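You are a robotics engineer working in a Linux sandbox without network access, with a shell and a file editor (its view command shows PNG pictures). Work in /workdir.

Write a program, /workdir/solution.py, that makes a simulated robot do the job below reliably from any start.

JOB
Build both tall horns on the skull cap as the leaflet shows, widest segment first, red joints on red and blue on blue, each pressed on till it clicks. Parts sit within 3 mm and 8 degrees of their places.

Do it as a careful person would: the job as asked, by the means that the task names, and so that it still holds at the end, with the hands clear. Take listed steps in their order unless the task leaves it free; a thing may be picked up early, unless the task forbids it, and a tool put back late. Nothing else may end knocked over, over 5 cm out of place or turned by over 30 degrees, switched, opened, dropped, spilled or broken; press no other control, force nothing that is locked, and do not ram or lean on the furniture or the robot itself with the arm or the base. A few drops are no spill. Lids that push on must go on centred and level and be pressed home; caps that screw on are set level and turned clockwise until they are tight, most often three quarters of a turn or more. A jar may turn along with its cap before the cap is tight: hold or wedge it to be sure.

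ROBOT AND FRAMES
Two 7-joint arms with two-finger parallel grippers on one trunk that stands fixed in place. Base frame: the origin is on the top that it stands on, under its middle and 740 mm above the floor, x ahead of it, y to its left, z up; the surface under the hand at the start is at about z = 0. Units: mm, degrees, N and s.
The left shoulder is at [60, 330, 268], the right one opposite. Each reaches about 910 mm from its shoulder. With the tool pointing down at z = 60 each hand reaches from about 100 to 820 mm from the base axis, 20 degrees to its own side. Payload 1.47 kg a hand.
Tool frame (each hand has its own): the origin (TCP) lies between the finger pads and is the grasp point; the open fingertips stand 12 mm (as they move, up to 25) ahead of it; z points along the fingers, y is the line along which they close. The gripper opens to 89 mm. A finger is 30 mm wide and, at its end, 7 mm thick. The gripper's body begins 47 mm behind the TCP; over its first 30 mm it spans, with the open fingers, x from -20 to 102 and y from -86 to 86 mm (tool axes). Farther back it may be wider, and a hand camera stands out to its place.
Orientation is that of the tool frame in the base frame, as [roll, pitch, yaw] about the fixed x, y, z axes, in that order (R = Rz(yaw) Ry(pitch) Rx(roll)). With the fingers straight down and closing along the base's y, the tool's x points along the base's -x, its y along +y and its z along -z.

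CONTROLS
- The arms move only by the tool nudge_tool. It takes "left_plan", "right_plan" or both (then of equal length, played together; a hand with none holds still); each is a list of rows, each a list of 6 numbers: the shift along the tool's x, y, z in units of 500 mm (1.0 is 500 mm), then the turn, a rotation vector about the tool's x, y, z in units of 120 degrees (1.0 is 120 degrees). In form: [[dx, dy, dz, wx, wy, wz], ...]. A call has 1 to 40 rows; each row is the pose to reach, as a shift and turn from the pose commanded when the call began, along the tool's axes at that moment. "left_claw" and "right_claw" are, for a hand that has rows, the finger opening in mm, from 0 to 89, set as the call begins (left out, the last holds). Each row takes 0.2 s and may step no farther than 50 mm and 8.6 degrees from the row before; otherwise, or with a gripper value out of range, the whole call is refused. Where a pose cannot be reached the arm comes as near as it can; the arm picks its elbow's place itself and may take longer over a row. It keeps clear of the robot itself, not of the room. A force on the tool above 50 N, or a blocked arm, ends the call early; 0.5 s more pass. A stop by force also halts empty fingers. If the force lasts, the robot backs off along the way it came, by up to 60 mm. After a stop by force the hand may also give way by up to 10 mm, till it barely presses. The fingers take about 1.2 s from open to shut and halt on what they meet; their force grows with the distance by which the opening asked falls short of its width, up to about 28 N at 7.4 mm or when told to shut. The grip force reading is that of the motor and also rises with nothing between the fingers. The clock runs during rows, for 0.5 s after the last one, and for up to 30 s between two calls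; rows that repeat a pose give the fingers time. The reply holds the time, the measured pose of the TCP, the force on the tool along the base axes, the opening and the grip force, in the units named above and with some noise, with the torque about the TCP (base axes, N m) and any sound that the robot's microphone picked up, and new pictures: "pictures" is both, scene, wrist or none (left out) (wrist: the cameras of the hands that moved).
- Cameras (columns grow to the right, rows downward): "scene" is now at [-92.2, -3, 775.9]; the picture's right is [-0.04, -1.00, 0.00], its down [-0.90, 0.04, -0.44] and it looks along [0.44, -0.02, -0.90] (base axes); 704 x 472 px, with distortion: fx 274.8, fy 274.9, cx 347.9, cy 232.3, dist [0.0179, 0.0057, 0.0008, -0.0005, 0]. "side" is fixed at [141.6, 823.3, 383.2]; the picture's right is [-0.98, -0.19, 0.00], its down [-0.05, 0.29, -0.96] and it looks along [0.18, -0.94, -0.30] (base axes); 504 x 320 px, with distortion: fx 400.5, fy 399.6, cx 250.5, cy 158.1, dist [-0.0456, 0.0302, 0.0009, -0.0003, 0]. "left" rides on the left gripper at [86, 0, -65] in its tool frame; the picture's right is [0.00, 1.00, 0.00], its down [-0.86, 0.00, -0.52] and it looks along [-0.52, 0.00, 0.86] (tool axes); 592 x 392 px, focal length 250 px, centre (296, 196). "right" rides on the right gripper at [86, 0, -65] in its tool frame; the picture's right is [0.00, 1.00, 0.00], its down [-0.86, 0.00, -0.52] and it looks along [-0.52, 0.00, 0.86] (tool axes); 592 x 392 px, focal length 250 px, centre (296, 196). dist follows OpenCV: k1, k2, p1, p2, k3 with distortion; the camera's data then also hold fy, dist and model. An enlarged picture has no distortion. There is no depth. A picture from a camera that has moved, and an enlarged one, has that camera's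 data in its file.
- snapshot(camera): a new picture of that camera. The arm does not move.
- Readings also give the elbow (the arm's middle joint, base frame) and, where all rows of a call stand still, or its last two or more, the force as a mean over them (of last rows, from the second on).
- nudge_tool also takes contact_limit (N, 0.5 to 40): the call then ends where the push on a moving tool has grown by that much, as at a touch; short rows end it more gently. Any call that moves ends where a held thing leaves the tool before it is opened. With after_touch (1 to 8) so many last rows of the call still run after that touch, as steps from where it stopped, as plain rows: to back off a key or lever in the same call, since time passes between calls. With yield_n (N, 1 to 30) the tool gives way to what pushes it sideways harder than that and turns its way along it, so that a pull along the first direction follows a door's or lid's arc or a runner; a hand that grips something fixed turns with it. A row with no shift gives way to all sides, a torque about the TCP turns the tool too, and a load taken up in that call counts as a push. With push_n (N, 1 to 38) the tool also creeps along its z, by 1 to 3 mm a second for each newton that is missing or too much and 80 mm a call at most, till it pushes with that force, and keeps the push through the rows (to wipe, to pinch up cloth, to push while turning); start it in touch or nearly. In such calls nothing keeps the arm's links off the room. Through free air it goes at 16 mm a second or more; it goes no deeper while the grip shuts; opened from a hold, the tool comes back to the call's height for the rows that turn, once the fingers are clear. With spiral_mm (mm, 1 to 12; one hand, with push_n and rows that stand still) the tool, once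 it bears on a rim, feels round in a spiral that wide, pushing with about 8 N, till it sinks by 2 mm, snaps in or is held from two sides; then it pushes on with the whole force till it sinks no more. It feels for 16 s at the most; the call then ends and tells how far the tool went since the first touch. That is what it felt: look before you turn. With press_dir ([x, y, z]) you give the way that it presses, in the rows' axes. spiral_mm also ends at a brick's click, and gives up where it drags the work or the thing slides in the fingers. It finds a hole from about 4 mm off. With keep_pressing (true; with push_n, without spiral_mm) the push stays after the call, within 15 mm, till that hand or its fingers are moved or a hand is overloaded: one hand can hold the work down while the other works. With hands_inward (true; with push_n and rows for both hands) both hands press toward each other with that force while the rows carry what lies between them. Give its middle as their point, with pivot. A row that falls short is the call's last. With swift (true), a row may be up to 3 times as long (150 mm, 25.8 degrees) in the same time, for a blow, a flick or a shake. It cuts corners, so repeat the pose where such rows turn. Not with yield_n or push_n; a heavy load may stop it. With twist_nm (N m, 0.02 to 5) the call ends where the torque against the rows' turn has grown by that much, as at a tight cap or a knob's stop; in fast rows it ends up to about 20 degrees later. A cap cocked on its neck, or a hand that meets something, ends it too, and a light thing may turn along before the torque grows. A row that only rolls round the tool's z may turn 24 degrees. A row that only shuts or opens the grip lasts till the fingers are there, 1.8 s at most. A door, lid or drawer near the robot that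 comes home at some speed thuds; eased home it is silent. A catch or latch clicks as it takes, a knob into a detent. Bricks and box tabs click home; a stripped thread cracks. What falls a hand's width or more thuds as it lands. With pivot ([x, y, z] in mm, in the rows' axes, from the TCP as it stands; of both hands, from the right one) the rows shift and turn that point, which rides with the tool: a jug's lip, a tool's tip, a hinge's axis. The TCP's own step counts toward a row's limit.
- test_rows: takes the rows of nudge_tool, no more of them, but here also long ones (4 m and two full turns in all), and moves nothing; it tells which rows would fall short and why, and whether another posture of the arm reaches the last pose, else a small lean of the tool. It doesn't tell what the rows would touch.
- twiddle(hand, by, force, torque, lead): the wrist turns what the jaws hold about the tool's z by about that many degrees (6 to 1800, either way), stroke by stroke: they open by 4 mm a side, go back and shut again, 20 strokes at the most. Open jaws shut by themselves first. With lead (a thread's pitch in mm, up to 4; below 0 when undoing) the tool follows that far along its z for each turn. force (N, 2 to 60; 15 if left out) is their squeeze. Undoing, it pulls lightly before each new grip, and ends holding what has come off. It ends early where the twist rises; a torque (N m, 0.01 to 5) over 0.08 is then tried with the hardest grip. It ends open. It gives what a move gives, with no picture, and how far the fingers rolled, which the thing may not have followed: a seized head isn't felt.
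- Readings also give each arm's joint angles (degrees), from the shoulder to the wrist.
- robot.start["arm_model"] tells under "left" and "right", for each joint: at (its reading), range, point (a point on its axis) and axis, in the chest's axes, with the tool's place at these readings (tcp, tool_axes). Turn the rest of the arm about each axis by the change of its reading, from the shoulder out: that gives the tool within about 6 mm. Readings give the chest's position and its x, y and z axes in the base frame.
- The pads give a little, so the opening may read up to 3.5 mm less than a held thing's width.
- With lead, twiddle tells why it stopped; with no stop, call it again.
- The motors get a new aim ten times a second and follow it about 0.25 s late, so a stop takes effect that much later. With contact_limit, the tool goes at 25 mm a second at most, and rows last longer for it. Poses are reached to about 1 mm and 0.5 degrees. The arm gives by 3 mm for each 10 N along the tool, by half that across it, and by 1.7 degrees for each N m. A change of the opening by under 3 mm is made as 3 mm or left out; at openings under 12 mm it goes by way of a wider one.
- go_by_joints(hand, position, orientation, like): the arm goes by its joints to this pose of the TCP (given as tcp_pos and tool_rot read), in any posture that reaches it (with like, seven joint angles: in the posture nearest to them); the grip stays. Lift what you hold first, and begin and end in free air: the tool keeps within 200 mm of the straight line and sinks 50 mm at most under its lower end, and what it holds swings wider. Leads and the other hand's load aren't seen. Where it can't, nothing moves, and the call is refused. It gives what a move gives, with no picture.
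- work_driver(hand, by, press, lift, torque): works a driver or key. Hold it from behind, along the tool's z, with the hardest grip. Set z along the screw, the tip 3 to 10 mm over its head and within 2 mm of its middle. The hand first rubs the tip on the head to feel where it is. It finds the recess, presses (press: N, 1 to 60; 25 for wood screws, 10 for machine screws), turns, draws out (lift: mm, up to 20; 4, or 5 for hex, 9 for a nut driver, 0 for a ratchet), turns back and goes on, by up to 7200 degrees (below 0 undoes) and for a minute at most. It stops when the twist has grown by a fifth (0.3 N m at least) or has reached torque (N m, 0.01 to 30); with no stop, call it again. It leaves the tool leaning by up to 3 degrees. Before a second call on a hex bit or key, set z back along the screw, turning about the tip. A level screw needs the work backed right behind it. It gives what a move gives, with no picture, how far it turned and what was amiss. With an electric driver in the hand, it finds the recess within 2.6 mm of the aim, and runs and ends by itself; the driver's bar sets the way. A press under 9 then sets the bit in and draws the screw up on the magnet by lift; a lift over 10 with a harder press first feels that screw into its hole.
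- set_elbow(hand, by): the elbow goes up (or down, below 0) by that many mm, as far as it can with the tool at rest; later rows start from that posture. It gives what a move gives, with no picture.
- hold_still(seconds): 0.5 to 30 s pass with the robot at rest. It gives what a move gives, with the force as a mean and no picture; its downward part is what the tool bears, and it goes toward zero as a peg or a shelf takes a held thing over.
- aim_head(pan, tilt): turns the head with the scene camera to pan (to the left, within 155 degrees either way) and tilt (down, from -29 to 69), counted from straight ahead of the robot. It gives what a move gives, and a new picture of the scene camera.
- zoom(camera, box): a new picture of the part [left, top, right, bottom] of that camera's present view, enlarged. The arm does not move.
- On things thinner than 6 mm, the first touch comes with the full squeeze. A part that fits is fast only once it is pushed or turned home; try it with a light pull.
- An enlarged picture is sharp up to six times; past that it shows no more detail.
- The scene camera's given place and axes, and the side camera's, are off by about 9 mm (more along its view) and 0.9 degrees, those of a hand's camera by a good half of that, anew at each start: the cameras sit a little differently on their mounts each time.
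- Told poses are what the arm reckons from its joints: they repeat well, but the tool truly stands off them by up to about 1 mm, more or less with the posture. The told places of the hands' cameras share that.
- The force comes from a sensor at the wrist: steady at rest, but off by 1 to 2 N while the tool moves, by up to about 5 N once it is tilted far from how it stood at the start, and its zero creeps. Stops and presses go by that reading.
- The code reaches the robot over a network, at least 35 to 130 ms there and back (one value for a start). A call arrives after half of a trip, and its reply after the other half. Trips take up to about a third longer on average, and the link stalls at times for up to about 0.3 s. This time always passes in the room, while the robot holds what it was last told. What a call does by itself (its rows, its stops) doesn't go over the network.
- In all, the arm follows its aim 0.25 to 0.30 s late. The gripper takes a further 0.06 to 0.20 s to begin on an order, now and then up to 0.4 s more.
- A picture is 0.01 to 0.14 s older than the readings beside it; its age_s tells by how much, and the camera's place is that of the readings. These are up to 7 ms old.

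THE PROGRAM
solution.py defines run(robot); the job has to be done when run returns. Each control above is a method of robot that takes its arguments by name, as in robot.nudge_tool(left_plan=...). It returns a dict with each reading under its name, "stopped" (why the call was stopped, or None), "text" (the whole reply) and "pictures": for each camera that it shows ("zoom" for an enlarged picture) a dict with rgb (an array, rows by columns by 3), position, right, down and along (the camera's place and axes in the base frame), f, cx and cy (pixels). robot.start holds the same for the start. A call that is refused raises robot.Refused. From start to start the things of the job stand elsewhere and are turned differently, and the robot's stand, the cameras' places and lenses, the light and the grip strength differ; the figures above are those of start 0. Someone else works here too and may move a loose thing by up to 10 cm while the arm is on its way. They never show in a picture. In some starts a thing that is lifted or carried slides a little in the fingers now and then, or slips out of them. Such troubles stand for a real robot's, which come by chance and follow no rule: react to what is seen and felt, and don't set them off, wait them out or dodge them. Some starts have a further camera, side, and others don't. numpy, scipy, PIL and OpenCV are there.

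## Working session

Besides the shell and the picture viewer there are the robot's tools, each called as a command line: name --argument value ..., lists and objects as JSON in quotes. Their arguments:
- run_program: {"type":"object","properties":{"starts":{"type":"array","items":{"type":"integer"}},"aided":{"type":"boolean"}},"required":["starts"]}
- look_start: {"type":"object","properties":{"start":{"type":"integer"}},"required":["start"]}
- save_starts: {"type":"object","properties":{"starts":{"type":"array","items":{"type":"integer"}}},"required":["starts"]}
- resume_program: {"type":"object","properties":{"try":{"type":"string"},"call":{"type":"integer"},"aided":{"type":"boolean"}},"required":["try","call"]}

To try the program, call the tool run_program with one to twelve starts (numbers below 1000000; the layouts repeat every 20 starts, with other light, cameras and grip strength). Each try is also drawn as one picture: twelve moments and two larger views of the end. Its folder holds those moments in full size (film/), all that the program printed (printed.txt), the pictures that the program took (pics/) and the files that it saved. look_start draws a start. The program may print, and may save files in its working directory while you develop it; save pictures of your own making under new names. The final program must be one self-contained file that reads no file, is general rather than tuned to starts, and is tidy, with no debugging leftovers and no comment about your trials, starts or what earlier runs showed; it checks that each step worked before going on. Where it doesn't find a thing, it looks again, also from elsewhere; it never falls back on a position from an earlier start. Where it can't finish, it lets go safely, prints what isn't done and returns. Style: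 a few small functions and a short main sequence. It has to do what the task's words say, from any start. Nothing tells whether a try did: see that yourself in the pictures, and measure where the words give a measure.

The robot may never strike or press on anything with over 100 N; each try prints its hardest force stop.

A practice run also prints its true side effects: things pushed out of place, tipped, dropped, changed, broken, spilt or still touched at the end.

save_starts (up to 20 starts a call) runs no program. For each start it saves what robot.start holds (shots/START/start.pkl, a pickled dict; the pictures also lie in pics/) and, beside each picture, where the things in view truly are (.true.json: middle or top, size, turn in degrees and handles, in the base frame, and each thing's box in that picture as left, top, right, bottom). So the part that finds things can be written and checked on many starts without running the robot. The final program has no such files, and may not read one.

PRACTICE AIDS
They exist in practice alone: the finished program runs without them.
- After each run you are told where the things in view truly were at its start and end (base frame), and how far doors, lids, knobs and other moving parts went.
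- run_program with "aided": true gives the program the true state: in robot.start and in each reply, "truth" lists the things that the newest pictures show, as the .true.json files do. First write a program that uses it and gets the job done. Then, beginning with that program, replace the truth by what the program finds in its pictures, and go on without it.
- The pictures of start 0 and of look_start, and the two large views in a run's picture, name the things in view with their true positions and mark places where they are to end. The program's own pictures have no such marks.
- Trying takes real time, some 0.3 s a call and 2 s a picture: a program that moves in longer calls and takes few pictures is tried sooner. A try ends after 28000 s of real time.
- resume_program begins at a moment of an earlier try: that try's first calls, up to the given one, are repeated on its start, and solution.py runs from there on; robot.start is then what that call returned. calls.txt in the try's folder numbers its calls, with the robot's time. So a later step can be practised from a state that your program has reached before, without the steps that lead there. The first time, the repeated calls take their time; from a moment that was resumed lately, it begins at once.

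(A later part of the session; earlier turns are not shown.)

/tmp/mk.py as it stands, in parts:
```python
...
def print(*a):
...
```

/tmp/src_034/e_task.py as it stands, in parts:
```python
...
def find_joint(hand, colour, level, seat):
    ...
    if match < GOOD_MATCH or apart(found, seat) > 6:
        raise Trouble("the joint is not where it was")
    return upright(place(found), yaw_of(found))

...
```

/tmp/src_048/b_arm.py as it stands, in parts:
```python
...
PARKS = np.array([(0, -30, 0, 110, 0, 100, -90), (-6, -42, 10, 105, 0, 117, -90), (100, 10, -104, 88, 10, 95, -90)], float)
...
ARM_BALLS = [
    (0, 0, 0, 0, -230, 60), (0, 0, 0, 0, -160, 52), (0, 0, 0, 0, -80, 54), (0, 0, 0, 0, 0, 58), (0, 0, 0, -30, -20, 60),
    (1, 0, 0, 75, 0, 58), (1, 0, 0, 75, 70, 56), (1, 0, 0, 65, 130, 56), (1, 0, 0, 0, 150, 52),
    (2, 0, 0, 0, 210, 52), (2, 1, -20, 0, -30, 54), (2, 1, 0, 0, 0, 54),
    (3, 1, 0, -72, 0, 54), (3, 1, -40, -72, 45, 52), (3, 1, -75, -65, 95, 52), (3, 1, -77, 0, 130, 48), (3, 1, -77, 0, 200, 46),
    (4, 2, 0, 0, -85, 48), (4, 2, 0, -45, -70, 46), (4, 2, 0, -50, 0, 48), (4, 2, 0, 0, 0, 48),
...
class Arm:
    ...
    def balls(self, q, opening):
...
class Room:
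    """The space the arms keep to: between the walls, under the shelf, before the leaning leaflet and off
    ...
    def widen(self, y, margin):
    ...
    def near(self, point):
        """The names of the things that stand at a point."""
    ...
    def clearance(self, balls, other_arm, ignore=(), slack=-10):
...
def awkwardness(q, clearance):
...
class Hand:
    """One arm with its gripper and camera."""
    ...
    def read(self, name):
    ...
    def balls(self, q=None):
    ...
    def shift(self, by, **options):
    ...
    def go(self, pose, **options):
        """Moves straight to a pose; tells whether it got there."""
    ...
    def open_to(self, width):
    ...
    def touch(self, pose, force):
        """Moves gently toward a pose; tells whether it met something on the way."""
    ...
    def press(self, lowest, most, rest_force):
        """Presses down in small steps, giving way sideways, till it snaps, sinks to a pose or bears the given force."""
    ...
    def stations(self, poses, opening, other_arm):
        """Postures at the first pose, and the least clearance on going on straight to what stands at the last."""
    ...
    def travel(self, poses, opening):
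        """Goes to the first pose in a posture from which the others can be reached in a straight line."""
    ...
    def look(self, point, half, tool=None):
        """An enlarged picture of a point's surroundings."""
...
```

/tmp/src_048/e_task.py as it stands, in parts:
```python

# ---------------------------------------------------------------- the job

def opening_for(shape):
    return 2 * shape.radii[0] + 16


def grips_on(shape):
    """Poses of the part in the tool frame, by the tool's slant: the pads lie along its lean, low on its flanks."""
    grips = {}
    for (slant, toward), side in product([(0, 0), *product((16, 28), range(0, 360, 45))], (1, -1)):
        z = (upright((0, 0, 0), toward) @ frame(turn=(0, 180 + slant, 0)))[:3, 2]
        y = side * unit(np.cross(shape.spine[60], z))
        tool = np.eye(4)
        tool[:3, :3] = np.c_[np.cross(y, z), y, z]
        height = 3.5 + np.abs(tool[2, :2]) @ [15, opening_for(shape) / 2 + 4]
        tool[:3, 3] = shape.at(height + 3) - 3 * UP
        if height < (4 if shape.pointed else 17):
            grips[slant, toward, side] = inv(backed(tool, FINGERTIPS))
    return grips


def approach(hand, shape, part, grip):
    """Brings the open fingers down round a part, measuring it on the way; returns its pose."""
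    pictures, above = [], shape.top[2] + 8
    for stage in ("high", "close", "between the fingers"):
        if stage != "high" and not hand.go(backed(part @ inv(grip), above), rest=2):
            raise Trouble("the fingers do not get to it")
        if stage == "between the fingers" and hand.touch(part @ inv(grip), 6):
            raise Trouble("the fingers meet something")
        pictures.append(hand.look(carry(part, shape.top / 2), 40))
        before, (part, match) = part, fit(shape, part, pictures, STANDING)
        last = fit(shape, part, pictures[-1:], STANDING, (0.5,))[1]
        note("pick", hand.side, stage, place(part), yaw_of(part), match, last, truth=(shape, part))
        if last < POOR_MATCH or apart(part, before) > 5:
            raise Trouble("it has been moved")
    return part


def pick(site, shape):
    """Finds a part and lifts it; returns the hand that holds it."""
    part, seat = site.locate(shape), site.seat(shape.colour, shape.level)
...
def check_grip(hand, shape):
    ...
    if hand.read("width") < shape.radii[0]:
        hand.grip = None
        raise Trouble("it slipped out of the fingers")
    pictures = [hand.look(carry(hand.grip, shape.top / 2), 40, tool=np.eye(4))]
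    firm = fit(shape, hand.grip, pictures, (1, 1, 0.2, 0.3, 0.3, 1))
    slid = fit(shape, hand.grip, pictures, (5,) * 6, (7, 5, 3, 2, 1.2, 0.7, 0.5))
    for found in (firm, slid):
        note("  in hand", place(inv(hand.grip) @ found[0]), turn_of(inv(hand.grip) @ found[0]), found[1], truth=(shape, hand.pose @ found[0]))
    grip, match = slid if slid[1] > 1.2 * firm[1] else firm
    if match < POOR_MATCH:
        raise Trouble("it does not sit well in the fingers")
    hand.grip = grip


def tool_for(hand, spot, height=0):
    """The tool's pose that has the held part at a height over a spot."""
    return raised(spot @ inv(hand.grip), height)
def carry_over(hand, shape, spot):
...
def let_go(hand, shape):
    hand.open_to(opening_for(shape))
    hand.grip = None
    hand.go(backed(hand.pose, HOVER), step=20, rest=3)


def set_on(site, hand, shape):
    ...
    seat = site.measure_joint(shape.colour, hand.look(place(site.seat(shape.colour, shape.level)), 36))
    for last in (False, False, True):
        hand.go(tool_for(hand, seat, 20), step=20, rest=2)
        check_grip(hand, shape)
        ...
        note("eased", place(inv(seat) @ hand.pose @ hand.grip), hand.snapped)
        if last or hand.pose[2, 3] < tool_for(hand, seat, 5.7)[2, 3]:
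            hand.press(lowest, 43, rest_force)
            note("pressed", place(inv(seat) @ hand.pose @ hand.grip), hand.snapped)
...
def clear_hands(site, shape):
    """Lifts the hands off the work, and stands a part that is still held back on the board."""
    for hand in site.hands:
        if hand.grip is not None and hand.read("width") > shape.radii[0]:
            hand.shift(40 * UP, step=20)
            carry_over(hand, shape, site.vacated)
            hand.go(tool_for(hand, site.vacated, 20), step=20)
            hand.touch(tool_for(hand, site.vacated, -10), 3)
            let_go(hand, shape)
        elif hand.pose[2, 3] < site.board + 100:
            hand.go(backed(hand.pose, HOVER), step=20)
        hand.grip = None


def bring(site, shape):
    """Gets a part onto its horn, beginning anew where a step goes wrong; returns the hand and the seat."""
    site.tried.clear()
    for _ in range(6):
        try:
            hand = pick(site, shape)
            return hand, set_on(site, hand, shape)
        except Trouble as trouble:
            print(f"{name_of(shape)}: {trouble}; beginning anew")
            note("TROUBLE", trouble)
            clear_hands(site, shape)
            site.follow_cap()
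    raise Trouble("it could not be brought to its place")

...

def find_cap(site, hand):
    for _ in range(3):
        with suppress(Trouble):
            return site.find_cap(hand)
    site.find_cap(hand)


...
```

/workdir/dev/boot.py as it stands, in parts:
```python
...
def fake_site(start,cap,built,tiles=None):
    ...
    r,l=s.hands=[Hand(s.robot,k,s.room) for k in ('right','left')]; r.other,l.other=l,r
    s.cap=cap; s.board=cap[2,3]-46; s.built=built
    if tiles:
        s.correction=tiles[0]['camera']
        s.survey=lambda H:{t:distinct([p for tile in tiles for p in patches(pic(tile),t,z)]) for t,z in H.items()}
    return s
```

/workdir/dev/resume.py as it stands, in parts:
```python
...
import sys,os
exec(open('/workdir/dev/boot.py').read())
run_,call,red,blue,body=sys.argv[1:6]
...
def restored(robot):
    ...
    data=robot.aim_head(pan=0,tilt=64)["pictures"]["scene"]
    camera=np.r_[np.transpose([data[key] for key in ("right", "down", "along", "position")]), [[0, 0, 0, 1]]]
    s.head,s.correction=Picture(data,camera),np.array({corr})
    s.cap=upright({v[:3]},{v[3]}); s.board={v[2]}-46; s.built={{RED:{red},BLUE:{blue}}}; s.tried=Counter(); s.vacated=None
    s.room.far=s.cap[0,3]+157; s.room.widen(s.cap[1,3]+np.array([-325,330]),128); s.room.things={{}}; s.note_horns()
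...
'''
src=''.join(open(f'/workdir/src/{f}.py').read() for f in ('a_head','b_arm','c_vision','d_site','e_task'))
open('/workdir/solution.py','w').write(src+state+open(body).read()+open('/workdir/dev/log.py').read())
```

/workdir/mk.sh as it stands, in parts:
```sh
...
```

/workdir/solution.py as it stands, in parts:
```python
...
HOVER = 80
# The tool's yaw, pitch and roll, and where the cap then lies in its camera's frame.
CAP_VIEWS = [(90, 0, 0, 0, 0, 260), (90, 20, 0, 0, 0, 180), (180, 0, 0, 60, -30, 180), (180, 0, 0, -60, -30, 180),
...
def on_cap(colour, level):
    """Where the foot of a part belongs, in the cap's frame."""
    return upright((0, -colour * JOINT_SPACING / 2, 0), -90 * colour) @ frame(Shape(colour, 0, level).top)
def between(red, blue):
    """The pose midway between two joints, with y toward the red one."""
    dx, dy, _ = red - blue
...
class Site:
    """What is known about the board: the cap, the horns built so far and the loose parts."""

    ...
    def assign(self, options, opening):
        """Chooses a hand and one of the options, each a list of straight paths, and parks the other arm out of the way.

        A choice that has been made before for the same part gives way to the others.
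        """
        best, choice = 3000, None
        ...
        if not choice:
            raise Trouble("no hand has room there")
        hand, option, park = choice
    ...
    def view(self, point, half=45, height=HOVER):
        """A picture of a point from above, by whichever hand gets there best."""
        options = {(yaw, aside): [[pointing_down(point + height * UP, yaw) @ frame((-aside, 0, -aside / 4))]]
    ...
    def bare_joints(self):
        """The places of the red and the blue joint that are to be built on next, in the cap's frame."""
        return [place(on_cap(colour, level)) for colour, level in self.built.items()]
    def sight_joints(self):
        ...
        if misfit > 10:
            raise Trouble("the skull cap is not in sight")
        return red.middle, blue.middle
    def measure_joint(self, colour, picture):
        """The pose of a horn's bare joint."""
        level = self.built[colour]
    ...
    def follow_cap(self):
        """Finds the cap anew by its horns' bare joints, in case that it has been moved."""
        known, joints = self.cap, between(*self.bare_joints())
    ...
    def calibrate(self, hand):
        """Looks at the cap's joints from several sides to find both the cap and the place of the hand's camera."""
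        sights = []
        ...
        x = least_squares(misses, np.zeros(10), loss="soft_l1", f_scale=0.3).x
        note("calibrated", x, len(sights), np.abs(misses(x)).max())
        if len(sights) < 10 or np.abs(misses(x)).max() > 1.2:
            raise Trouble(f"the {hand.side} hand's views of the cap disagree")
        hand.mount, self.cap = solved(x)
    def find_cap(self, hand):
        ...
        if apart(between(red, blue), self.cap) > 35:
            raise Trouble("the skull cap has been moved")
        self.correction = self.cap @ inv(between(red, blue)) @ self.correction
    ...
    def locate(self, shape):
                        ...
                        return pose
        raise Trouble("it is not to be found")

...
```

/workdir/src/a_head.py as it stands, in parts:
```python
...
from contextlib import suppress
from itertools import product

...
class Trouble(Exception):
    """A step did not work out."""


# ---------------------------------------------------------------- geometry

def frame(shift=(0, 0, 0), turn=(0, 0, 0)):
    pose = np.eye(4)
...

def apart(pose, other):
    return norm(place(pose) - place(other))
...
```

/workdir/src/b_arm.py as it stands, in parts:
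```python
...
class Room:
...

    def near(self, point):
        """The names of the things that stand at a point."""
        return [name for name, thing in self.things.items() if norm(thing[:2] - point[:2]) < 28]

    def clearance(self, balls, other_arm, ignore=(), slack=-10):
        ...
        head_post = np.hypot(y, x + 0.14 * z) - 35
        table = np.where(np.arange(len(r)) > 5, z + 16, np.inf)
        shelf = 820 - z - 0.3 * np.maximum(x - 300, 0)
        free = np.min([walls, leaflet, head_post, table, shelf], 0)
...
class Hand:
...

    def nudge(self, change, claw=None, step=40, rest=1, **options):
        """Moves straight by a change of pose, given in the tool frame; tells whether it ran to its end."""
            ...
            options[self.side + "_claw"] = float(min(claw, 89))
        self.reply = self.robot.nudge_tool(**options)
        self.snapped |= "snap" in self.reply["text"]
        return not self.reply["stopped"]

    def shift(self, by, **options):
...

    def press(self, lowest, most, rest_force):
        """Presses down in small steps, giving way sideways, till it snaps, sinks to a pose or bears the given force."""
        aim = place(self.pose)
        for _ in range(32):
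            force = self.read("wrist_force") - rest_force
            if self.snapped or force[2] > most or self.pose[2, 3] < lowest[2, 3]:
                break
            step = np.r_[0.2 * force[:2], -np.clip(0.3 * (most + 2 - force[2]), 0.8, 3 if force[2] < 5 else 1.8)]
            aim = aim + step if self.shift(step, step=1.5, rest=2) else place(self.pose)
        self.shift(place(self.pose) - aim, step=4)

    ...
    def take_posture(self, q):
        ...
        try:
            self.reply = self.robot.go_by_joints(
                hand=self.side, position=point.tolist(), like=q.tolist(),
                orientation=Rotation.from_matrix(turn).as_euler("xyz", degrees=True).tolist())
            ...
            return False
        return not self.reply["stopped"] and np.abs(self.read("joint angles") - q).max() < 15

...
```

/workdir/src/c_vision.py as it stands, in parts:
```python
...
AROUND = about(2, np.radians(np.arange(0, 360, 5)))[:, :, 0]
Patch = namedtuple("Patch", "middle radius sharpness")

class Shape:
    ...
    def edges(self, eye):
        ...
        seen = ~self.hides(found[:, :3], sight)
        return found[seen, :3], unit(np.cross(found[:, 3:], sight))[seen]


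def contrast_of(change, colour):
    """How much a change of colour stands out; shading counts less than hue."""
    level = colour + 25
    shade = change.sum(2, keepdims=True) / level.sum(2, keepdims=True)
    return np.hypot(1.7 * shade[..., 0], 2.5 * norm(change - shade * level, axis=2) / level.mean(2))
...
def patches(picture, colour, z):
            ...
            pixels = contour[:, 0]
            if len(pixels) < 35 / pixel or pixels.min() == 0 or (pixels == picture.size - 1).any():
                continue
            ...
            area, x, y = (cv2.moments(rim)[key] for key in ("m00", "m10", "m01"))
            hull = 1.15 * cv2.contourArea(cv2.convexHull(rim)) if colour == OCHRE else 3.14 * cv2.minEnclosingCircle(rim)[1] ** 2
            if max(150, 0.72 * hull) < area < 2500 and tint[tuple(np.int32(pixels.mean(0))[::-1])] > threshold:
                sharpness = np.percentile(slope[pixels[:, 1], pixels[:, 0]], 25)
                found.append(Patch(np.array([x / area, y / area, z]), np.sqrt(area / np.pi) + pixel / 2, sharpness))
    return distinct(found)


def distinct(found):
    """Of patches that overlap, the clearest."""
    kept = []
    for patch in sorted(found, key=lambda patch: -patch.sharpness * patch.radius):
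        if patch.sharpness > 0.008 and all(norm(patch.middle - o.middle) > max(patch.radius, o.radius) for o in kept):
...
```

```bash
cd /workdir && grep -h "] locate" runs/040_start[13578]/notes.txt | awk '{gsub(/[\[\]]/,""); printf "%s ", $6}' | fold -w 200; echo; python - <<'E'
exec(open('/workdir/dev/boot.py').read())
print([round(part_shape(RED,l).face,1) for l in range(6)])
def sub(p,a,b,n=1):
    p='/workdir/src/'+p+'.py'; s=open(p).read(); assert s.count(a)>=1,(p,a); open(p,'w').write(s.replace(a,b) if n==0 else s.replace(a,b,n))
# ---- arm
sub('a_head','''def apart(pose, other):''','''def tilt_of(pose):
    """How far a thing is tilted, and toward which azimuth of its own."""
    x, y, z = pose[2, :3]
    return np.degrees(np.arctan2([np.hypot(x, y), -y], [z, -x]))


def apart(pose, other):''')
sub('b_arm','''        table = np.where(np.arange(len(r)) > 5, z + 16, np.inf)
''','''        table = z + np.repeat([np.inf, -8, 16], [6, len(ARM_BALLS) - 6, len(r) - len(ARM_BALLS)])
''')
sub('b_arm','''    def near(self, point):
        """The names of the things that stand at a point."""
        return [name for name, thing in self.things.items() if norm(thing[:2] - point[:2]) < 28]
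''','''    def near(self, point, reach=28):
        """The names of the things that stand at a point."""
        return [name for name, thing in self.things.items() if norm(thing[:2] - point[:2]) < reach]

    def space_at(self, point):
        return min(norm(thing[:2] - point[:2]) - thing[2] for name, thing in self.things.items() if name != "part")
''')
sub('b_arm','''        self.reply = self.robot.nudge_tool(**options)
        self.snapped |= "snap" in self.reply["text"]
        return not self.reply["stopped"]
''','''        return self.heed(self.robot.nudge_tool(**options))
''')
sub('b_arm','''    def nudge(self, change''','''    def heed(self, reply):
        """Takes in the reply to a move; tells whether the move ran to its end."""
        self.reply = reply
        self.snapped |= "snap" in reply["text"]
        if self.grip is not None and ("left the tool" in reply["text"] or self.read("width") < 5):
            self.grip = None
            raise Trouble("it slipped out of the fingers")
        return not reply["stopped"]

    def nudge(self, change''')
sub('b_arm','''            self.reply = self.robot.go_by_joints(
''','''            reply = self.robot.go_by_joints(
''')
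sub('b_arm','''        return not self.reply["stopped"] and np.abs''','''        return self.heed(reply) and np.abs''')
sub('b_arm','''    def press(self, lowest, most, rest_force):
        """Presses down in small steps, giving way sideways, till it snaps, sinks to a pose or bears the given force."""
        aim = place(self.pose)
        for _ in range(32):
            force = self.read("wrist_force") - rest_force
            if self.snapped or force[2] > most or self.pose[2, 3] < lowest[2, 3]:
                break
            step = np.r_[0.2 * force[:2], -np.clip(0.3 * (most + 2 - force[2]), 0.8, 3 if force[2] < 5 else 1.8)]
            aim = aim + step if self.shift(step, step=1.5, rest=2) else place(self.pose)
''','''    def press(self, lowest, most, rest_force, stroke=3):
        """Presses down, in one stroke and then in small steps that give way sideways, till it snaps,
        sinks to a pose or bears the given force."""
        aim, step = place(self.pose), -stroke * UP
        for _ in range(32):
            aim = aim + step if self.shift(step, step=norm(step) / 1.9, rest=2) else place(self.pose)
            force = self.read("wrist_force") - rest_force
            if self.snapped or force[2] > most or self.pose[2, 3] < lowest[2, 3]:
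                break
            step = np.r_[0.2 * force[:2], -np.clip(0.3 * (most + 2 - force[2]), 0.8, 3 if force[2] < 5 else 1.8)]
''')
# ---- vision
sub('c_vision','''Patch = namedtuple("Patch", "middle radius sharpness")''','''Patch = namedtuple("Patch", "middle radius sharpness round")''')
sub('c_vision','''            if len(pixels) < 35 / pixel or''','''            if len(pixels) < 20 / pixel or''')
sub('c_vision','''            hull = 1.15 * cv2.contourArea(cv2.convexHull(rim)) if colour == OCHRE else 3.14 * cv2.minEnclosingCircle(rim)[1] ** 2
            if max(150, 0.72 * hull) < area < 2500 and tint[tuple(np.int32(pixels.mean(0))[::-1])] > threshold:
                sharpness = np.percentile(slope[pixels[:, 1], pixels[:, 0]], 25)
                found.append(Patch(np.array([x / area, y / area, z]), np.sqrt(area / np.pi) + pixel / 2, sharpness))
''','''            least = max(150 if colour == OCHRE else 40, 0.83 * cv2.contourArea(cv2.convexHull(rim)))
            if least < area < 2500 and tint[tuple(np.int32(pixels.mean(0))[::-1])] > threshold:
                radius, sharpness = np.sqrt(area / np.pi), np.percentile(slope[pixels[:, 1], pixels[:, 0]], 25)
                found.append(Patch(np.array([x / area, y / area, z]), radius + pixel / 2, sharpness,
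                                   radius > max(7, 0.85 * cv2.minEnclosingCircle(rim)[1])))
''')
sub('c_vision','''    return distinct(found)


def distinct(found):
    """Of patches that overlap, the clearest."""
    kept = []
''','''    return found


def clear_patches(pictures, colour, z):
    """The patches that the pictures show; of those that overlap, the clearest."""
    found, kept = [patch for picture in pictures for patch in patches(picture, colour, z)], []
''')
E
cat > src/d_site.py <<'E'


# ---------------------------------------------------------------- finding things

# How far the pose of a part may be off: one that stands on a known level, and any other.
STANDING, LYING = (5, 5, 0.5, 0.3, 0.3, 15), (5, 5, 1.5, 8, 8, 15)
CLEAR_MATCH, GOOD_MATCH, POOR_MATCH = 0.47, 0.34, 0.2
HOVER = 80
# The tool's yaw, pitch and roll, and where the cap then lies in its camera's frame.
CAP_VIEWS = [(90, 0, 0, 0, 0, 260), (90, 20, 0, 0, 0, 180), (180, 0, 0, 60, -30, 180), (180, 0, 0, -60, -30, 180),
             (180, 15, 20, 0, 0, 200), (180, 15, -20, 0, 0, 200), (-90, 0, 0, 0, 0, 180)]


def part_shape(colour, level):
    return Shape(colour, level, level + 1 if level < TIP else 8)


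def on_cap(colour, level):
    """Where the foot of a part belongs, in the cap's frame."""
    return upright((0, -colour * JOINT_SPACING / 2, 0), -90 * colour) @ frame(Shape(colour, 0, level).top)


def between(red, blue):
    """The pose midway between two joints, with y toward the red one."""
    dx, dy, _ = red - blue
    return upright((red + blue) / 2, np.degrees(np.arctan2(-dx, dy)))


def turned(rests, point, floors, step=15):
    """Resting poses at a point on each floor, turned every way."""
    return [upright((*point[:2], z), yaw) @ rest for z in floors for rest in rests for yaw in range(0, 360, step)]


class Site:
    """What is known about the board: the cap, the horns built so far and the loose parts."""

    def __init__(self, robot):
        self.robot, self.room = robot, Room()
        right, left = self.hands = [Hand(robot, side, self.room) for side in ("right", "left")]
        right.other, left.other = left, right
        data = robot.aim_head(pan=0, tilt=64)["pictures"]["scene"]
        camera = np.r_[np.transpose([data[key] for key in ("right", "down", "along", "position")]), [[0, 0, 0, 1]]]
        self.head, self.correction = Picture(data, camera), camera
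        self.board, self.cap, self.centre, self.vacated = 10.0, None, None, None
        self.built, self.tried = {RED: 0, BLUE: 0}, Counter()

    def park(self):
        for hand in self.hands:
            hand.park()

    def seat(self, colour, level):
        return self.cap @ on_cap(colour, level)

    def survey(self):
        """The head camera's pictures of the board, with the arms out of the way."""
        self.park()
        tiles = []
        for side in (1, -1):
            corners = self.head.project(np.array([(x, side * y, 30) for x in (80, 510) for y in (-50, 500)]))
            box = np.r_[corners.min(0), corners.max(0)].clip(0, np.tile(self.head.size, 2)).astype(int).tolist()
            tiles.append(Picture(self.robot.zoom(camera="scene", box=box)["pictures"]["zoom"], self.correction))
        return tiles

    def loose_parts(self):
        """Surveys the loose parts' patches of colour and notes them as obstacles."""
        tiles, seen, z = self.survey(), {}, self.board + RISE
        horns = [place(self.seat(colour, level)) for colour, built in self.built.items() for level in range(built + 1 + (built > TIP))]
        eye = place(self.correction)
        taken = [eye + (point - eye) * (eye[2] - z) / (eye[2] - point[2]) for point in horns]
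        for tint in (RED, BLUE, OCHRE):
            seen[tint] = [patch for patch in clear_patches(tiles, tint, z) if patch.sharpness > 0.04
                          and all(norm(patch.middle - point) > (25 if tint else 35) for point in taken)]
            taken += [patch.middle for patch in seen[tint] if patch.round]
        self.room.things = {tuple(patch.middle): (*patch.middle[:2], patch.radius + 8, z + (9 if tint and patch.round else 27))
                            for tint in TINTS for patch in seen[tint]}
        self.note_horns()
        return seen

    def note_horns(self):
        for y in (-45, 0, 45):
            self.room.things["cap", y] = *carry(self.cap, np.array([0, y, 0]))[:2], 70, self.board + 23
        for colour, built in self.built.items():
            self.room.things[colour, -1] = *place(self.seat(colour, 0))[:2], 30, self.cap[2, 3] + 9
            for level in range(built):
                shape = part_shape(colour, level)
                x, y, z = carry(self.seat(colour, level), shape.top / 2)
                self.room.things[colour, level] = x, y, shape.radii[0] + 8, z + shape.top[2] / 2 + 9

    def note_part(self, shape, pose):
        """Notes the part that is being worked on, in place of its patches."""
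        for name in {name for point in carry(pose, shape.spine[::20]) for name in self.room.near(point, 20)}:
            del self.room.things[name]
        middle, skin = carry(pose, shape.top / 2), carry(pose, shape.skin)
        self.room.things["part"] = *middle[:2], norm(skin[..., :2] - middle[:2], axis=-1).max(), skin[..., 2].max() + 9
        self.note_horns()

    def free_spots(self, rest, near):
        """Poses for setting a part down on the board, on the side where it is, as far from the other things as may be."""
        side = np.sign(carry(inv(self.centre), near)[1])
        points = [carry(self.centre, np.array([x, side * y, 0])) for x in (50, 0, 90, -40) for y in (210, 260, 170, 310)]
        points.sort(key=lambda point: -min(self.room.space_at(point), 60))
        return [spot for point in points[:3] for spot in turned([rest], point, [self.board], 30)]

    def assign(self, options, opening):
        """Chooses a hand and one of the options, each a list of straight paths, and parks the other arm out of the way.

        A choice that has been made before for the same part gives way to the others.
        """
        best, choice, known = 3000, None, {}
        for (option, paths), hand, park in product(options.items(), self.hands, range(len(PARKS))):
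            first = paths[0][0]
            cost = norm(place(first) - hand.arm.shoulder) / 3 + 500 * norm(first[:2, 2]) + 15 * park + 90 * self.tried[hand, option]
            for path in paths:
                key = hand, park, path[0].tobytes()
                if cost < best and key not in known:
                    known[key] = awkwardness(*hand.stations(path, opening, hand.other.balls(PARKS[park]))).min(initial=best)
                cost += known.get(key, 0)
            if cost < best:
                best, choice = cost, (hand, option, park)
        if not choice:
            raise NoRoom("no hand has room there")
        hand, option, park = choice
        self.tried[hand, option] += 1
        hand.other.park(park)
        return hand, option

    def view(self, point, half=50, height=HOVER):
        """A picture of a point from above, by whichever hand gets there best."""
        options = {(yaw, aside): [[pointing_down(point + height * UP, yaw) @ frame((-aside, 0, -aside / 4))]]
                   for aside, yaw in product((0, 80), range(0, 360, 45))}
        hand, option = self.assign(options, 89)
        hand.open_to(89)
        hand.travel(options[option][0], 89)
        return hand.look(point, half)

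    def bare_joints(self):
        """The places of the red and the blue joint that are to be built on next, in the cap's frame."""
        return [place(on_cap(colour, level)) for colour, level in self.built.items()]

    def sight_joints(self, pictures):
        """Those joints as the pictures show them."""
        joints = self.bare_joints()
        seen = [clear_patches(pictures, colour, self.board + JOINT_HEIGHT + joint[2]) for colour, joint in zip(self.built, joints)]
        sizes = [norm(np.subtract(*joints))] + [Shape(colour, level, level).face for colour, level in self.built.items()]
        pairs = [(np.abs(np.subtract(sizes, (norm(red.middle - blue.middle), red.radius, blue.radius))).sum(), red, blue)
                 for red, blue in product(*seen) if red.round and blue.round]
        misfit, red, blue = min(pairs, key=lambda pair: pair[0], default=(np.inf, None, None))
        note("sighted", misfit)
        if misfit > 14:
            raise Trouble("the skull cap is not in sight")
        return red.middle, blue.middle

    def measure_joint(self, colour, picture):
        """The pose of a horn's bare joint."""
        level = self.built[colour]
        seat = self.seat(colour, level)
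        found, match = fit(Shape(colour, level, level), seat, [picture], (5, 5, 0.2, 0.3, 0.3, 2), (5, 3, 2, 1.2, 0.7, 0.5))
        note("joint", place(inv(seat) @ found), turn_of(inv(seat) @ found), match)
        if match < GOOD_MATCH or apart(found, seat) > 8:
            raise Trouble("the joint is not where it was")
        return upright(place(found), yaw_of(found))

    def follow_cap(self):
        """Finds the cap anew by its horns' bare joints, in case that it has been moved."""
        known, joints = self.cap, between(*self.bare_joints())
        try:
            self.cap = between(*self.sight_joints(self.survey())) @ inv(joints)
            self.note_horns()
            measured = [self.measure_joint(colour, self.view(place(self.seat(colour, level)))) for colour, level in self.built.items()]
            self.cap = between(*map(place, measured)) @ inv(joints)
            self.cap[2, 3] = known[2, 3]
        except Trouble:
            self.cap = known
        note("follow", place(inv(known) @ self.cap), yaw_of(inv(known) @ self.cap))
        self.note_horns()

    def calibrate(self, hand):
        """Looks at the cap's joints from several sides to find both the cap and the place of the hand's camera."""
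        sights = []
        hand.other.park()
        hand.open_to(89)
        for yaw, pitch, roll, *middle in CAP_VIEWS:
            pose = pointing_down((0, 0, 0), yaw * hand.arm.inboard, pitch, roll)
            pose[:3, 3] = place(self.cap) - carry(pose @ hand.mount, np.array(middle))
            if hand.stations([pose], 89, hand.other.balls())[1].max(initial=0) < 10:
                continue
            hand.travel([pose], 89)
            for colour in (RED, BLUE):
                joint, seat = Shape(colour, 0, 0), self.seat(colour, 0)
                picture = hand.look(place(seat), 48)
                eye = place(picture.camera)
                for patch in sorted(clear_patches([picture], colour, seat[2, 3]), key=lambda patch: -patch.radius)[:1]:
                    seat[:3, 3] = eye + (patch.middle - eye) * joint.face / patch.radius
                    found, match = fit(joint, seat, [picture], (5, 5, 10, 0.3, 0.3, 5))
                    if match > GOOD_MATCH:
                        sights.append((hand.pose, colour, carry(inv(picture.camera), place(found))))

        def solved(x):
            return hand.mount @ frame(x[:3], x[3:6]), self.cap @ upright(x[6:9], x[9])

        def misses(x):
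            mount, cap = solved(x)
            offsets = [(carry(inv(tool @ mount) @ cap, place(on_cap(colour, 0))) - seen, unit(seen)) for tool, colour, seen in sights]
            return np.r_[np.ravel([offset - 0.7 * ray * (offset @ ray) for offset, ray in offsets]), x[:3] / 100, x[3:6] / 10]

        x = least_squares(misses, np.zeros(10), loss="soft_l1", f_scale=0.3).x
        agreed = (np.abs(misses(x)[:-6]).reshape(-1, 3).max(1) < 1).sum()
        note("calibrated", x, len(sights), agreed, np.abs(misses(x)).max())
        if agreed < max(9, len(sights) - 3):
            raise Trouble(f"the {hand.side} hand's views of the cap disagree")
        hand.mount, self.cap = solved(x)

    def correct_head(self, tolerance):
        """Sets the head camera's place right by the cap."""
        red, blue = self.sight_joints(self.survey())
        note("head off", place(between(red, blue)) - place(self.cap))
        if apart(between(red, blue), self.cap) > tolerance:
            raise Trouble("the skull cap has been moved")
        self.correction = self.cap @ inv(between(red, blue)) @ self.correction
        self.correction[:3, 3] += (JOINT_SPACING / norm(red - blue) - 1) * (place(self.correction) - place(self.cap))

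    def find_cap(self):
        """Finds the cap with the head camera, then with a hand's, and sets all three cameras' places right by it."""
        self.cap = between(*self.sight_joints(self.survey()))
        self.loose_parts()
        self.cap = between(*self.sight_joints([self.view(place(self.cap), 115, 170)]))
        self.correct_head(90)
        seen = self.loose_parts()
        points = np.array([patch.middle for patch in seen[RED] + seen[BLUE] if patch.round] + [place(self.cap)])
        self.room.widen(points[:, 1], 128)
        self.room.far = points[:, 0].max() + 52
        for hand in self.hands:
            self.calibrate(hand)
        self.board, self.centre = self.cap[2, 3] - JOINT_HEIGHT, self.cap
        self.correct_head(25)

    def sightings(self, shape):
        """Places where a part may be, the likeliest first: by the head camera, then by the hands' cameras."""
        def doubt(patch):
            if shape.pointed:
                return abs(patch.radius - 14) + 20 * (carry(inv(self.centre), patch.middle)[1] * shape.colour > 0)
            return abs(patch.radius - shape.face) if patch.round else 1.6

        def likeliest(found):
            return sorted([patch for patch in found if abs(carry(inv(self.centre), patch.middle)[1]) < 410], key=doubt)

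        tints = (OCHRE, shape.colour) if shape.pointed else (shape.colour,)
        for count in (1, 3, 8):
            seen = self.loose_parts()
            yield from likeliest([patch for tint in tints for patch in seen[tint]])[:count]
        for x, y in product((-70, 90), (-160, -290, 160, 290)):
            point = carry(self.centre, np.array([x, y * shape.colour, RISE - JOINT_HEIGHT]))
            with suppress(Trouble):
                yield from likeliest(clear_patches([self.view(point, 110, 170)], tints[0], point[2]))[:1]

    def identify(self, shape, picture, point):
        """The pose of a part near a point, standing or toppled; None unless it matches better than the parts most like it."""
        pose, match = recognise(shape, turned([shape.tipped(0, 0)], point, [self.board]), picture, STANDING)
        if match < CLEAR_MATCH:
            others = [recognise(shape, turned([shape.tipped(0, 0)], point, [0]), picture, STANDING),
                      recognise(shape, turned(list(shape.toppled()), point, [self.board, 0]), picture, LYING)]
            pose, match = max([(pose, match)] + [(found, 0.9 * score) for found, score in others], key=lambda found: found[1])
        alike = [(-shape.colour, TIP)] if shape.pointed else [(shape.colour, level) for level in range(TIP) if abs(level - shape.level) == 1]
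        rivals = [recognise(rival, turned([rival.tipped(0, 0)], carry(pose, shape.middle), [self.board]), picture, STANDING, 10)[1]
                  for rival in starmap(part_shape, alike)]
        note("locate", point, place(pose), yaw_of(pose), tilt_of(pose), match, np.array(rivals) * 100, truth=(shape, pose))
        return pose if match > max(GOOD_MATCH, *rivals) else None

    def locate(self, shape):
        """The pose of a loose part; one that has been lifted before may have been left on its peg."""
        if self.vacated is not None:
            seat = self.seat(shape.colour, shape.level)
            picture = self.view(carry(seat, shape.top))
            pose, match = recognise(shape, [raised(seat, z) for z in (1, 4, 7)], picture, LYING, 8)
            note("on peg?", place(inv(seat) @ pose), match)
            if match > CLEAR_MATCH:
                return pose
        for sighting in self.sightings(shape):
            with suppress(Trouble):
                pose = self.identify(shape, self.view(sighting.middle), sighting.middle)
                if pose is not None:
                    return pose
        raise Trouble("it is not to be found")
E
python - <<'E'
def sub(p,a,b,n=1):
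    p='/workdir/src/'+p+'.py'; s=open(p).read(); assert s.count(a)>=1,(p,a); open(p,'w').write(s.replace(a,b,n))
sub('a_head','from itertools import product','from itertools import product, starmap')
sub('a_head','''    """A step did not work out."""
''','''    """A step did not work out."""


class NoRoom(Trouble):
    """Neither hand can get there."""
''')
p='/workdir/src/e_task.py'; s=open(p).read()
head='''

# ---------------------------------------------------------------- the job

# What comes nearest to the floor when the tool is slanted: the fingertips, the camera and the gripper's back.
TOOL_CORNERS = np.array([(15, 0, FINGERTIPS), (-15, 0, FINGERTIPS), (106, 0, -51), (-66, 0, -110)])


def opening_for(shape):
    return 2 * shape.radii[0] + 16


def upright_grips(shape, highest):
    """Poses of a standing part in the tool frame, by the tool's slant: the pads lie along its lean, low on its flanks."""
    grips = {}
    for (slant, toward), side in product([(0, 0), *product((16, 28), range(0, 360, 45))], (1, -1)):
        z = (upright((0, 0, 0), toward) @ frame(turn=(0, 180 + slant, 0)))[:3, 2]
        y = side * unit(np.cross(shape.spine[60], z))
        tool = np.eye(4)
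        tool[:3, :3] = np.c_[np.cross(y, z), y, z]
        height = 3.5 + np.abs(tool[2, :2]) @ [15, opening_for(shape) / 2 + 4]
        tool[:3, 3] = shape.at(height + 3) - 3 * UP
        if height < highest:
            grips[slant, toward, side] = inv(backed(tool, FINGERTIPS))
    return grips


def side_grips(shape, tilts, toward):
    """Grips on a toppled part's flanks that keep the hand off the floor both as it lies and as it is to be set down."""
    grips, rests = {}, [shape.tipped(tilt, toward) for tilt in tilts]
    for tilt, turn in product(range(int(min(tilts)), int(max(tilts)) + 1, 3), (0, 180)):
        part = shape.tipped(tilt, toward)
        tool = pointing_down(carry(part, shape.at(shape.top[2] / 2)), toward + turn)
        for depth, aside in product((9, 6, 3), (0, 5, -5, 10, -10)):
            grip = inv(tool @ frame((aside, 0, depth - FINGERTIPS))) @ part
            if all(carry(rest @ inv(grip), TOOL_CORNERS)[:, 2].min() > 2 for rest in rests):
                grips.setdefault((tilt, turn), grip)
    return grips


def stands(site, part):
    return tilt_of(part)[0] < 2 and part[2, 3] < site.board + 5


def moves(site, shape, part):
    """Grips on a part and poses to take it to, the best first: its seat, else a free spot where it is easier to take."""
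    tilt, toward = tilt_of(part)
    if stands(site, part):
        yield upright_grips(shape, 4 if shape.pointed else 17), [site.seat(shape.colour, shape.level)]
    if tilt < 30:
        yield upright_grips(shape, 17), site.free_spots(shape.tipped(0, 0), place(part))
        return
    # Let go at less than this tilt, it rocks onto its foot.
    rocking = next(angle for angle in range(0, 90, 2) if carry(shape.tipped(angle + 2, toward), shape.skin[0])[:, 0:2].dot(
        AROUND[int(toward / 5)][:2]).max() < 0)
    for goal in (100 if tilt > 135 else np.clip(tilt - 80, 0, rocking / 2), tilt):
        yield side_grips(shape, (tilt, goal), toward), site.free_spots(shape.tipped(goal, toward), place(part))


def choose_move(site, shape, part):
    """The hand, the grip and the goal of the best move that there is room for."""
    for grips, goals in moves(site, shape, part):
        options = {(way, n): [[backed(part @ inv(grip), HOVER), part @ inv(grip)], [raised(goal @ inv(grip), HOVER), goal @ inv(grip)]]
                   for (way, grip), (n, goal) in product(grips.items(), enumerate(goals))}
        with suppress(NoRoom):
            hand, (way, n) = site.assign(options, opening_for(shape))
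            note("way", hand.side, way, place(goals[n]), tilt_of(goals[n]))
            return hand, grips[way], goals[n]
    raise NoRoom("no hand has room to take it")


def approach(hand, shape, part, grip, spread):
    """Brings the open fingers down round a part, measuring it on the way; returns its pose."""
    hand.open_to(opening_for(shape))
    hand.travel([backed(part @ inv(grip), HOVER), part @ inv(grip)], opening_for(shape))
    pictures, above = [], FINGERTIPS - carry(grip, shape.skin)[..., 2].min() + 12
    for stage in ("high", "close", "between the fingers"):
        if stage != "high" and not hand.go(backed(part @ inv(grip), above), rest=2):
            raise Trouble("the fingers do not get to it")
        if stage == "between the fingers" and hand.touch(part @ inv(grip), 6):
            raise Trouble("the fingers meet something")
        pictures.append(hand.look(carry(part, shape.top / 2), 40))
        before, (part, match) = part, fit(shape, part, pictures, spread)
        last = fit(shape, part, pictures[-1:], spread, (0.5,))[1]
        note("pick", hand.side, stage, place(part), yaw_of(part), tilt_of(part), match, last, truth=(shape, part))
        if last < POOR_MATCH or apart(part, before) > 5:
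            raise Trouble("it has been moved")
    return part


def pick(site, shape):
    """Finds a part and lifts it; returns the hand that holds it and where it is to go."""
    part = site.locate(shape)
    site.note_part(shape, part)
    hand, planned, goal = choose_move(site, shape, part)
    part = approach(hand, shape, part, planned, STANDING if stands(site, part) else LYING)
    grip = inv(hand.pose) @ part
    grip[1, 3] -= carry(grip @ inv(planned), FINGERTIPS * UP)[1]        # the jaws centre it
    hand.open_to(0)
    if not 2 * shape.radii[:70].min() - 4 < hand.read("width") < 2 * shape.radii.max() + 2:
        hand.open_to(opening_for(shape))
        raise Trouble("the fingers did not shut on it")
    hand.grip, site.vacated = grip, part
    del site.room.things["part"]
    hand.shift(HOVER * UP, step=20)
    check_grip(hand, shape)
    return hand, goal


def check_grip(hand, shape):
    """Measures the held part's pose in the fingers anew."""
    pictures = [hand.look(carry(hand.grip, shape.top / 2), 40, tool=np.eye(4))]
'''
s=head+s[s.index('    firm = fit(shape, hand.grip'):]
open(p,'w').write(s)
sub('e_task','''    hand.open_to(opening_for(shape))
    hand.grip = None
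    hand.go(backed(hand.pose, HOVER), step=20, rest=3)
''','''    hand.grip = None
    hand.open_to(opening_for(shape))
    hand.go(backed(hand.pose, HOVER), step=20, rest=3)


def set_down(site, hand, shape, spot):
    carry_over(hand, shape, spot)
    with suppress(Trouble):
        check_grip(hand, shape)
    hand.go(tool_for(hand, spot, 20), step=20)
    hand.touch(tool_for(hand, spot, -10), 3)
    note("set down", place(inv(spot) @ hand.pose @ hand.grip))
    let_go(hand, shape)
    site.note_part(shape, spot)
''')
sub('e_task','''    for last in (False, False, True):
''','''    entered, stroke = (7.1, 26) if shape.pointed else (5.7, 9)      # a tip binds all the way, and creeps askew if pressed slowly
    for last in (False, False, True):
''')
sub('e_task','''tool_for(hand, seat, 5.7)[2, 3]:
            hand.press(lowest, 43, rest_force)''','''tool_for(hand, seat, entered)[2, 3]:
            hand.press(lowest, 43, rest_force, stroke)''')
sub('e_task','''        if hand.grip is not None and hand.read("width") > shape.radii[0]:
            hand.shift(40 * UP, step=20)
            carry_over(hand, shape, site.vacated)
            hand.go(tool_for(hand, site.vacated, 20), step=20)
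            hand.touch(tool_for(hand, site.vacated, -10), 3)
            let_go(hand, shape)
        elif hand.pose[2, 3] < site.board + 100:
            hand.go(backed(hand.pose, HOVER), step=20)
        hand.grip = None
''','''        if hand.grip is not None:
            hand.shift(40 * UP, step=20)
            set_down(site, hand, shape, site.vacated)
        else:
            hand.open_to(max(opening_for(shape), hand.read("width")))
            if hand.room.clearance(hand.balls(), hand.other.balls()) < 10:
                hand.go(backed(hand.pose, HOVER), step=20)
''')
sub('e_task','''    site.tried.clear()
    for _ in range(6):
        try:
            hand = pick(site, shape)
            return hand, set_on(site, hand, shape)
        except Trouble as trouble:
            print(f"{name_of(shape)}: {trouble}; beginning anew")
            note("TROUBLE", trouble)
            clear_hands(site, shape)
            site.follow_cap()
''','''    site.tried, site.vacated, failed = Counter(), None, False
    for _ in range(10):
        try:
            if failed:
                clear_hands(site, shape)
                site.follow_cap()
            hand, goal = pick(site, shape)
            if apart(goal, site.seat(shape.colour, shape.level)) < 1:
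                return hand, set_on(site, hand, shape)
            set_down(site, hand, shape, goal)
            site.vacated, failed = None, False
        except Trouble as trouble:
            print(f"{name_of(shape)}: {trouble}; beginning anew")
            note("TROUBLE", trouble)
            failed = True
''')
sub('e_task','''def find_cap(site, hand):
    for _ in range(3):
        with suppress(Trouble):
            return site.find_cap(hand)
    site.find_cap(hand)
''','''def find_cap(site):
    for _ in range(3):
        with suppress(Trouble):
            return site.find_cap()
    site.find_cap()
''')
sub('e_task','''        for hand in site.hands:
            find_cap(site, hand)
            note("cap", place(site.cap), yaw_of(site.cap))
''','''        find_cap(site)
        note("cap", place(site.cap), yaw_of(site.cap))
''')
E
sed -i 's/s.vacated=None/s.vacated=None; s.centre=s.cap/' dev/resume.py
python - <<'E'
p='/workdir/dev/boot.py'; s=open(p).read()
s=s.replace("s.built=built\n","s.built=built; s.centre=cap; s.tried=Counter(); s.vacated=None\n")
s=s[:s.index("        s.survey=")]+"        s.survey=lambda:[pic(t) for t in tiles]\n    return s\n"
open(p,'w').write(s)
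E
sh mk.sh
```

```text
23.38 23.47 21.39 20.93 19.01 18.58 18.97 15.75 16.06 13.53 13.19 10.16 10.27 16.28 16.26 15.90 23.52 23.81 20.95 21.30 18.56 19.36 15.91 16.21 13.31 13.50 10.14 10.42 16.38 16.13 23.75 23.37 21.25 20
.96 18.71 18.74 18.79 15.87 15.95 13.47 13.12 10.34 10.12 16.26 15.77 23.59 23.13 21.27 20.64 18.85 18.54 15.86 15.74 13.46 12.90 10.38 9.97 16.67 16.84 16.86 16.81 17.05 16.85 16.83 23.76 23.23 21.08
 20.84 18.63 18.73 18.75 15.77 15.92 13.42 13.03 10.39 10.18 10.05 16.72 16.34 
[np.float64(22.9), np.float64(20.7), np.float64(18.4), np.float64(15.9), np.float64(13.2), np.float64(10.3)]
```

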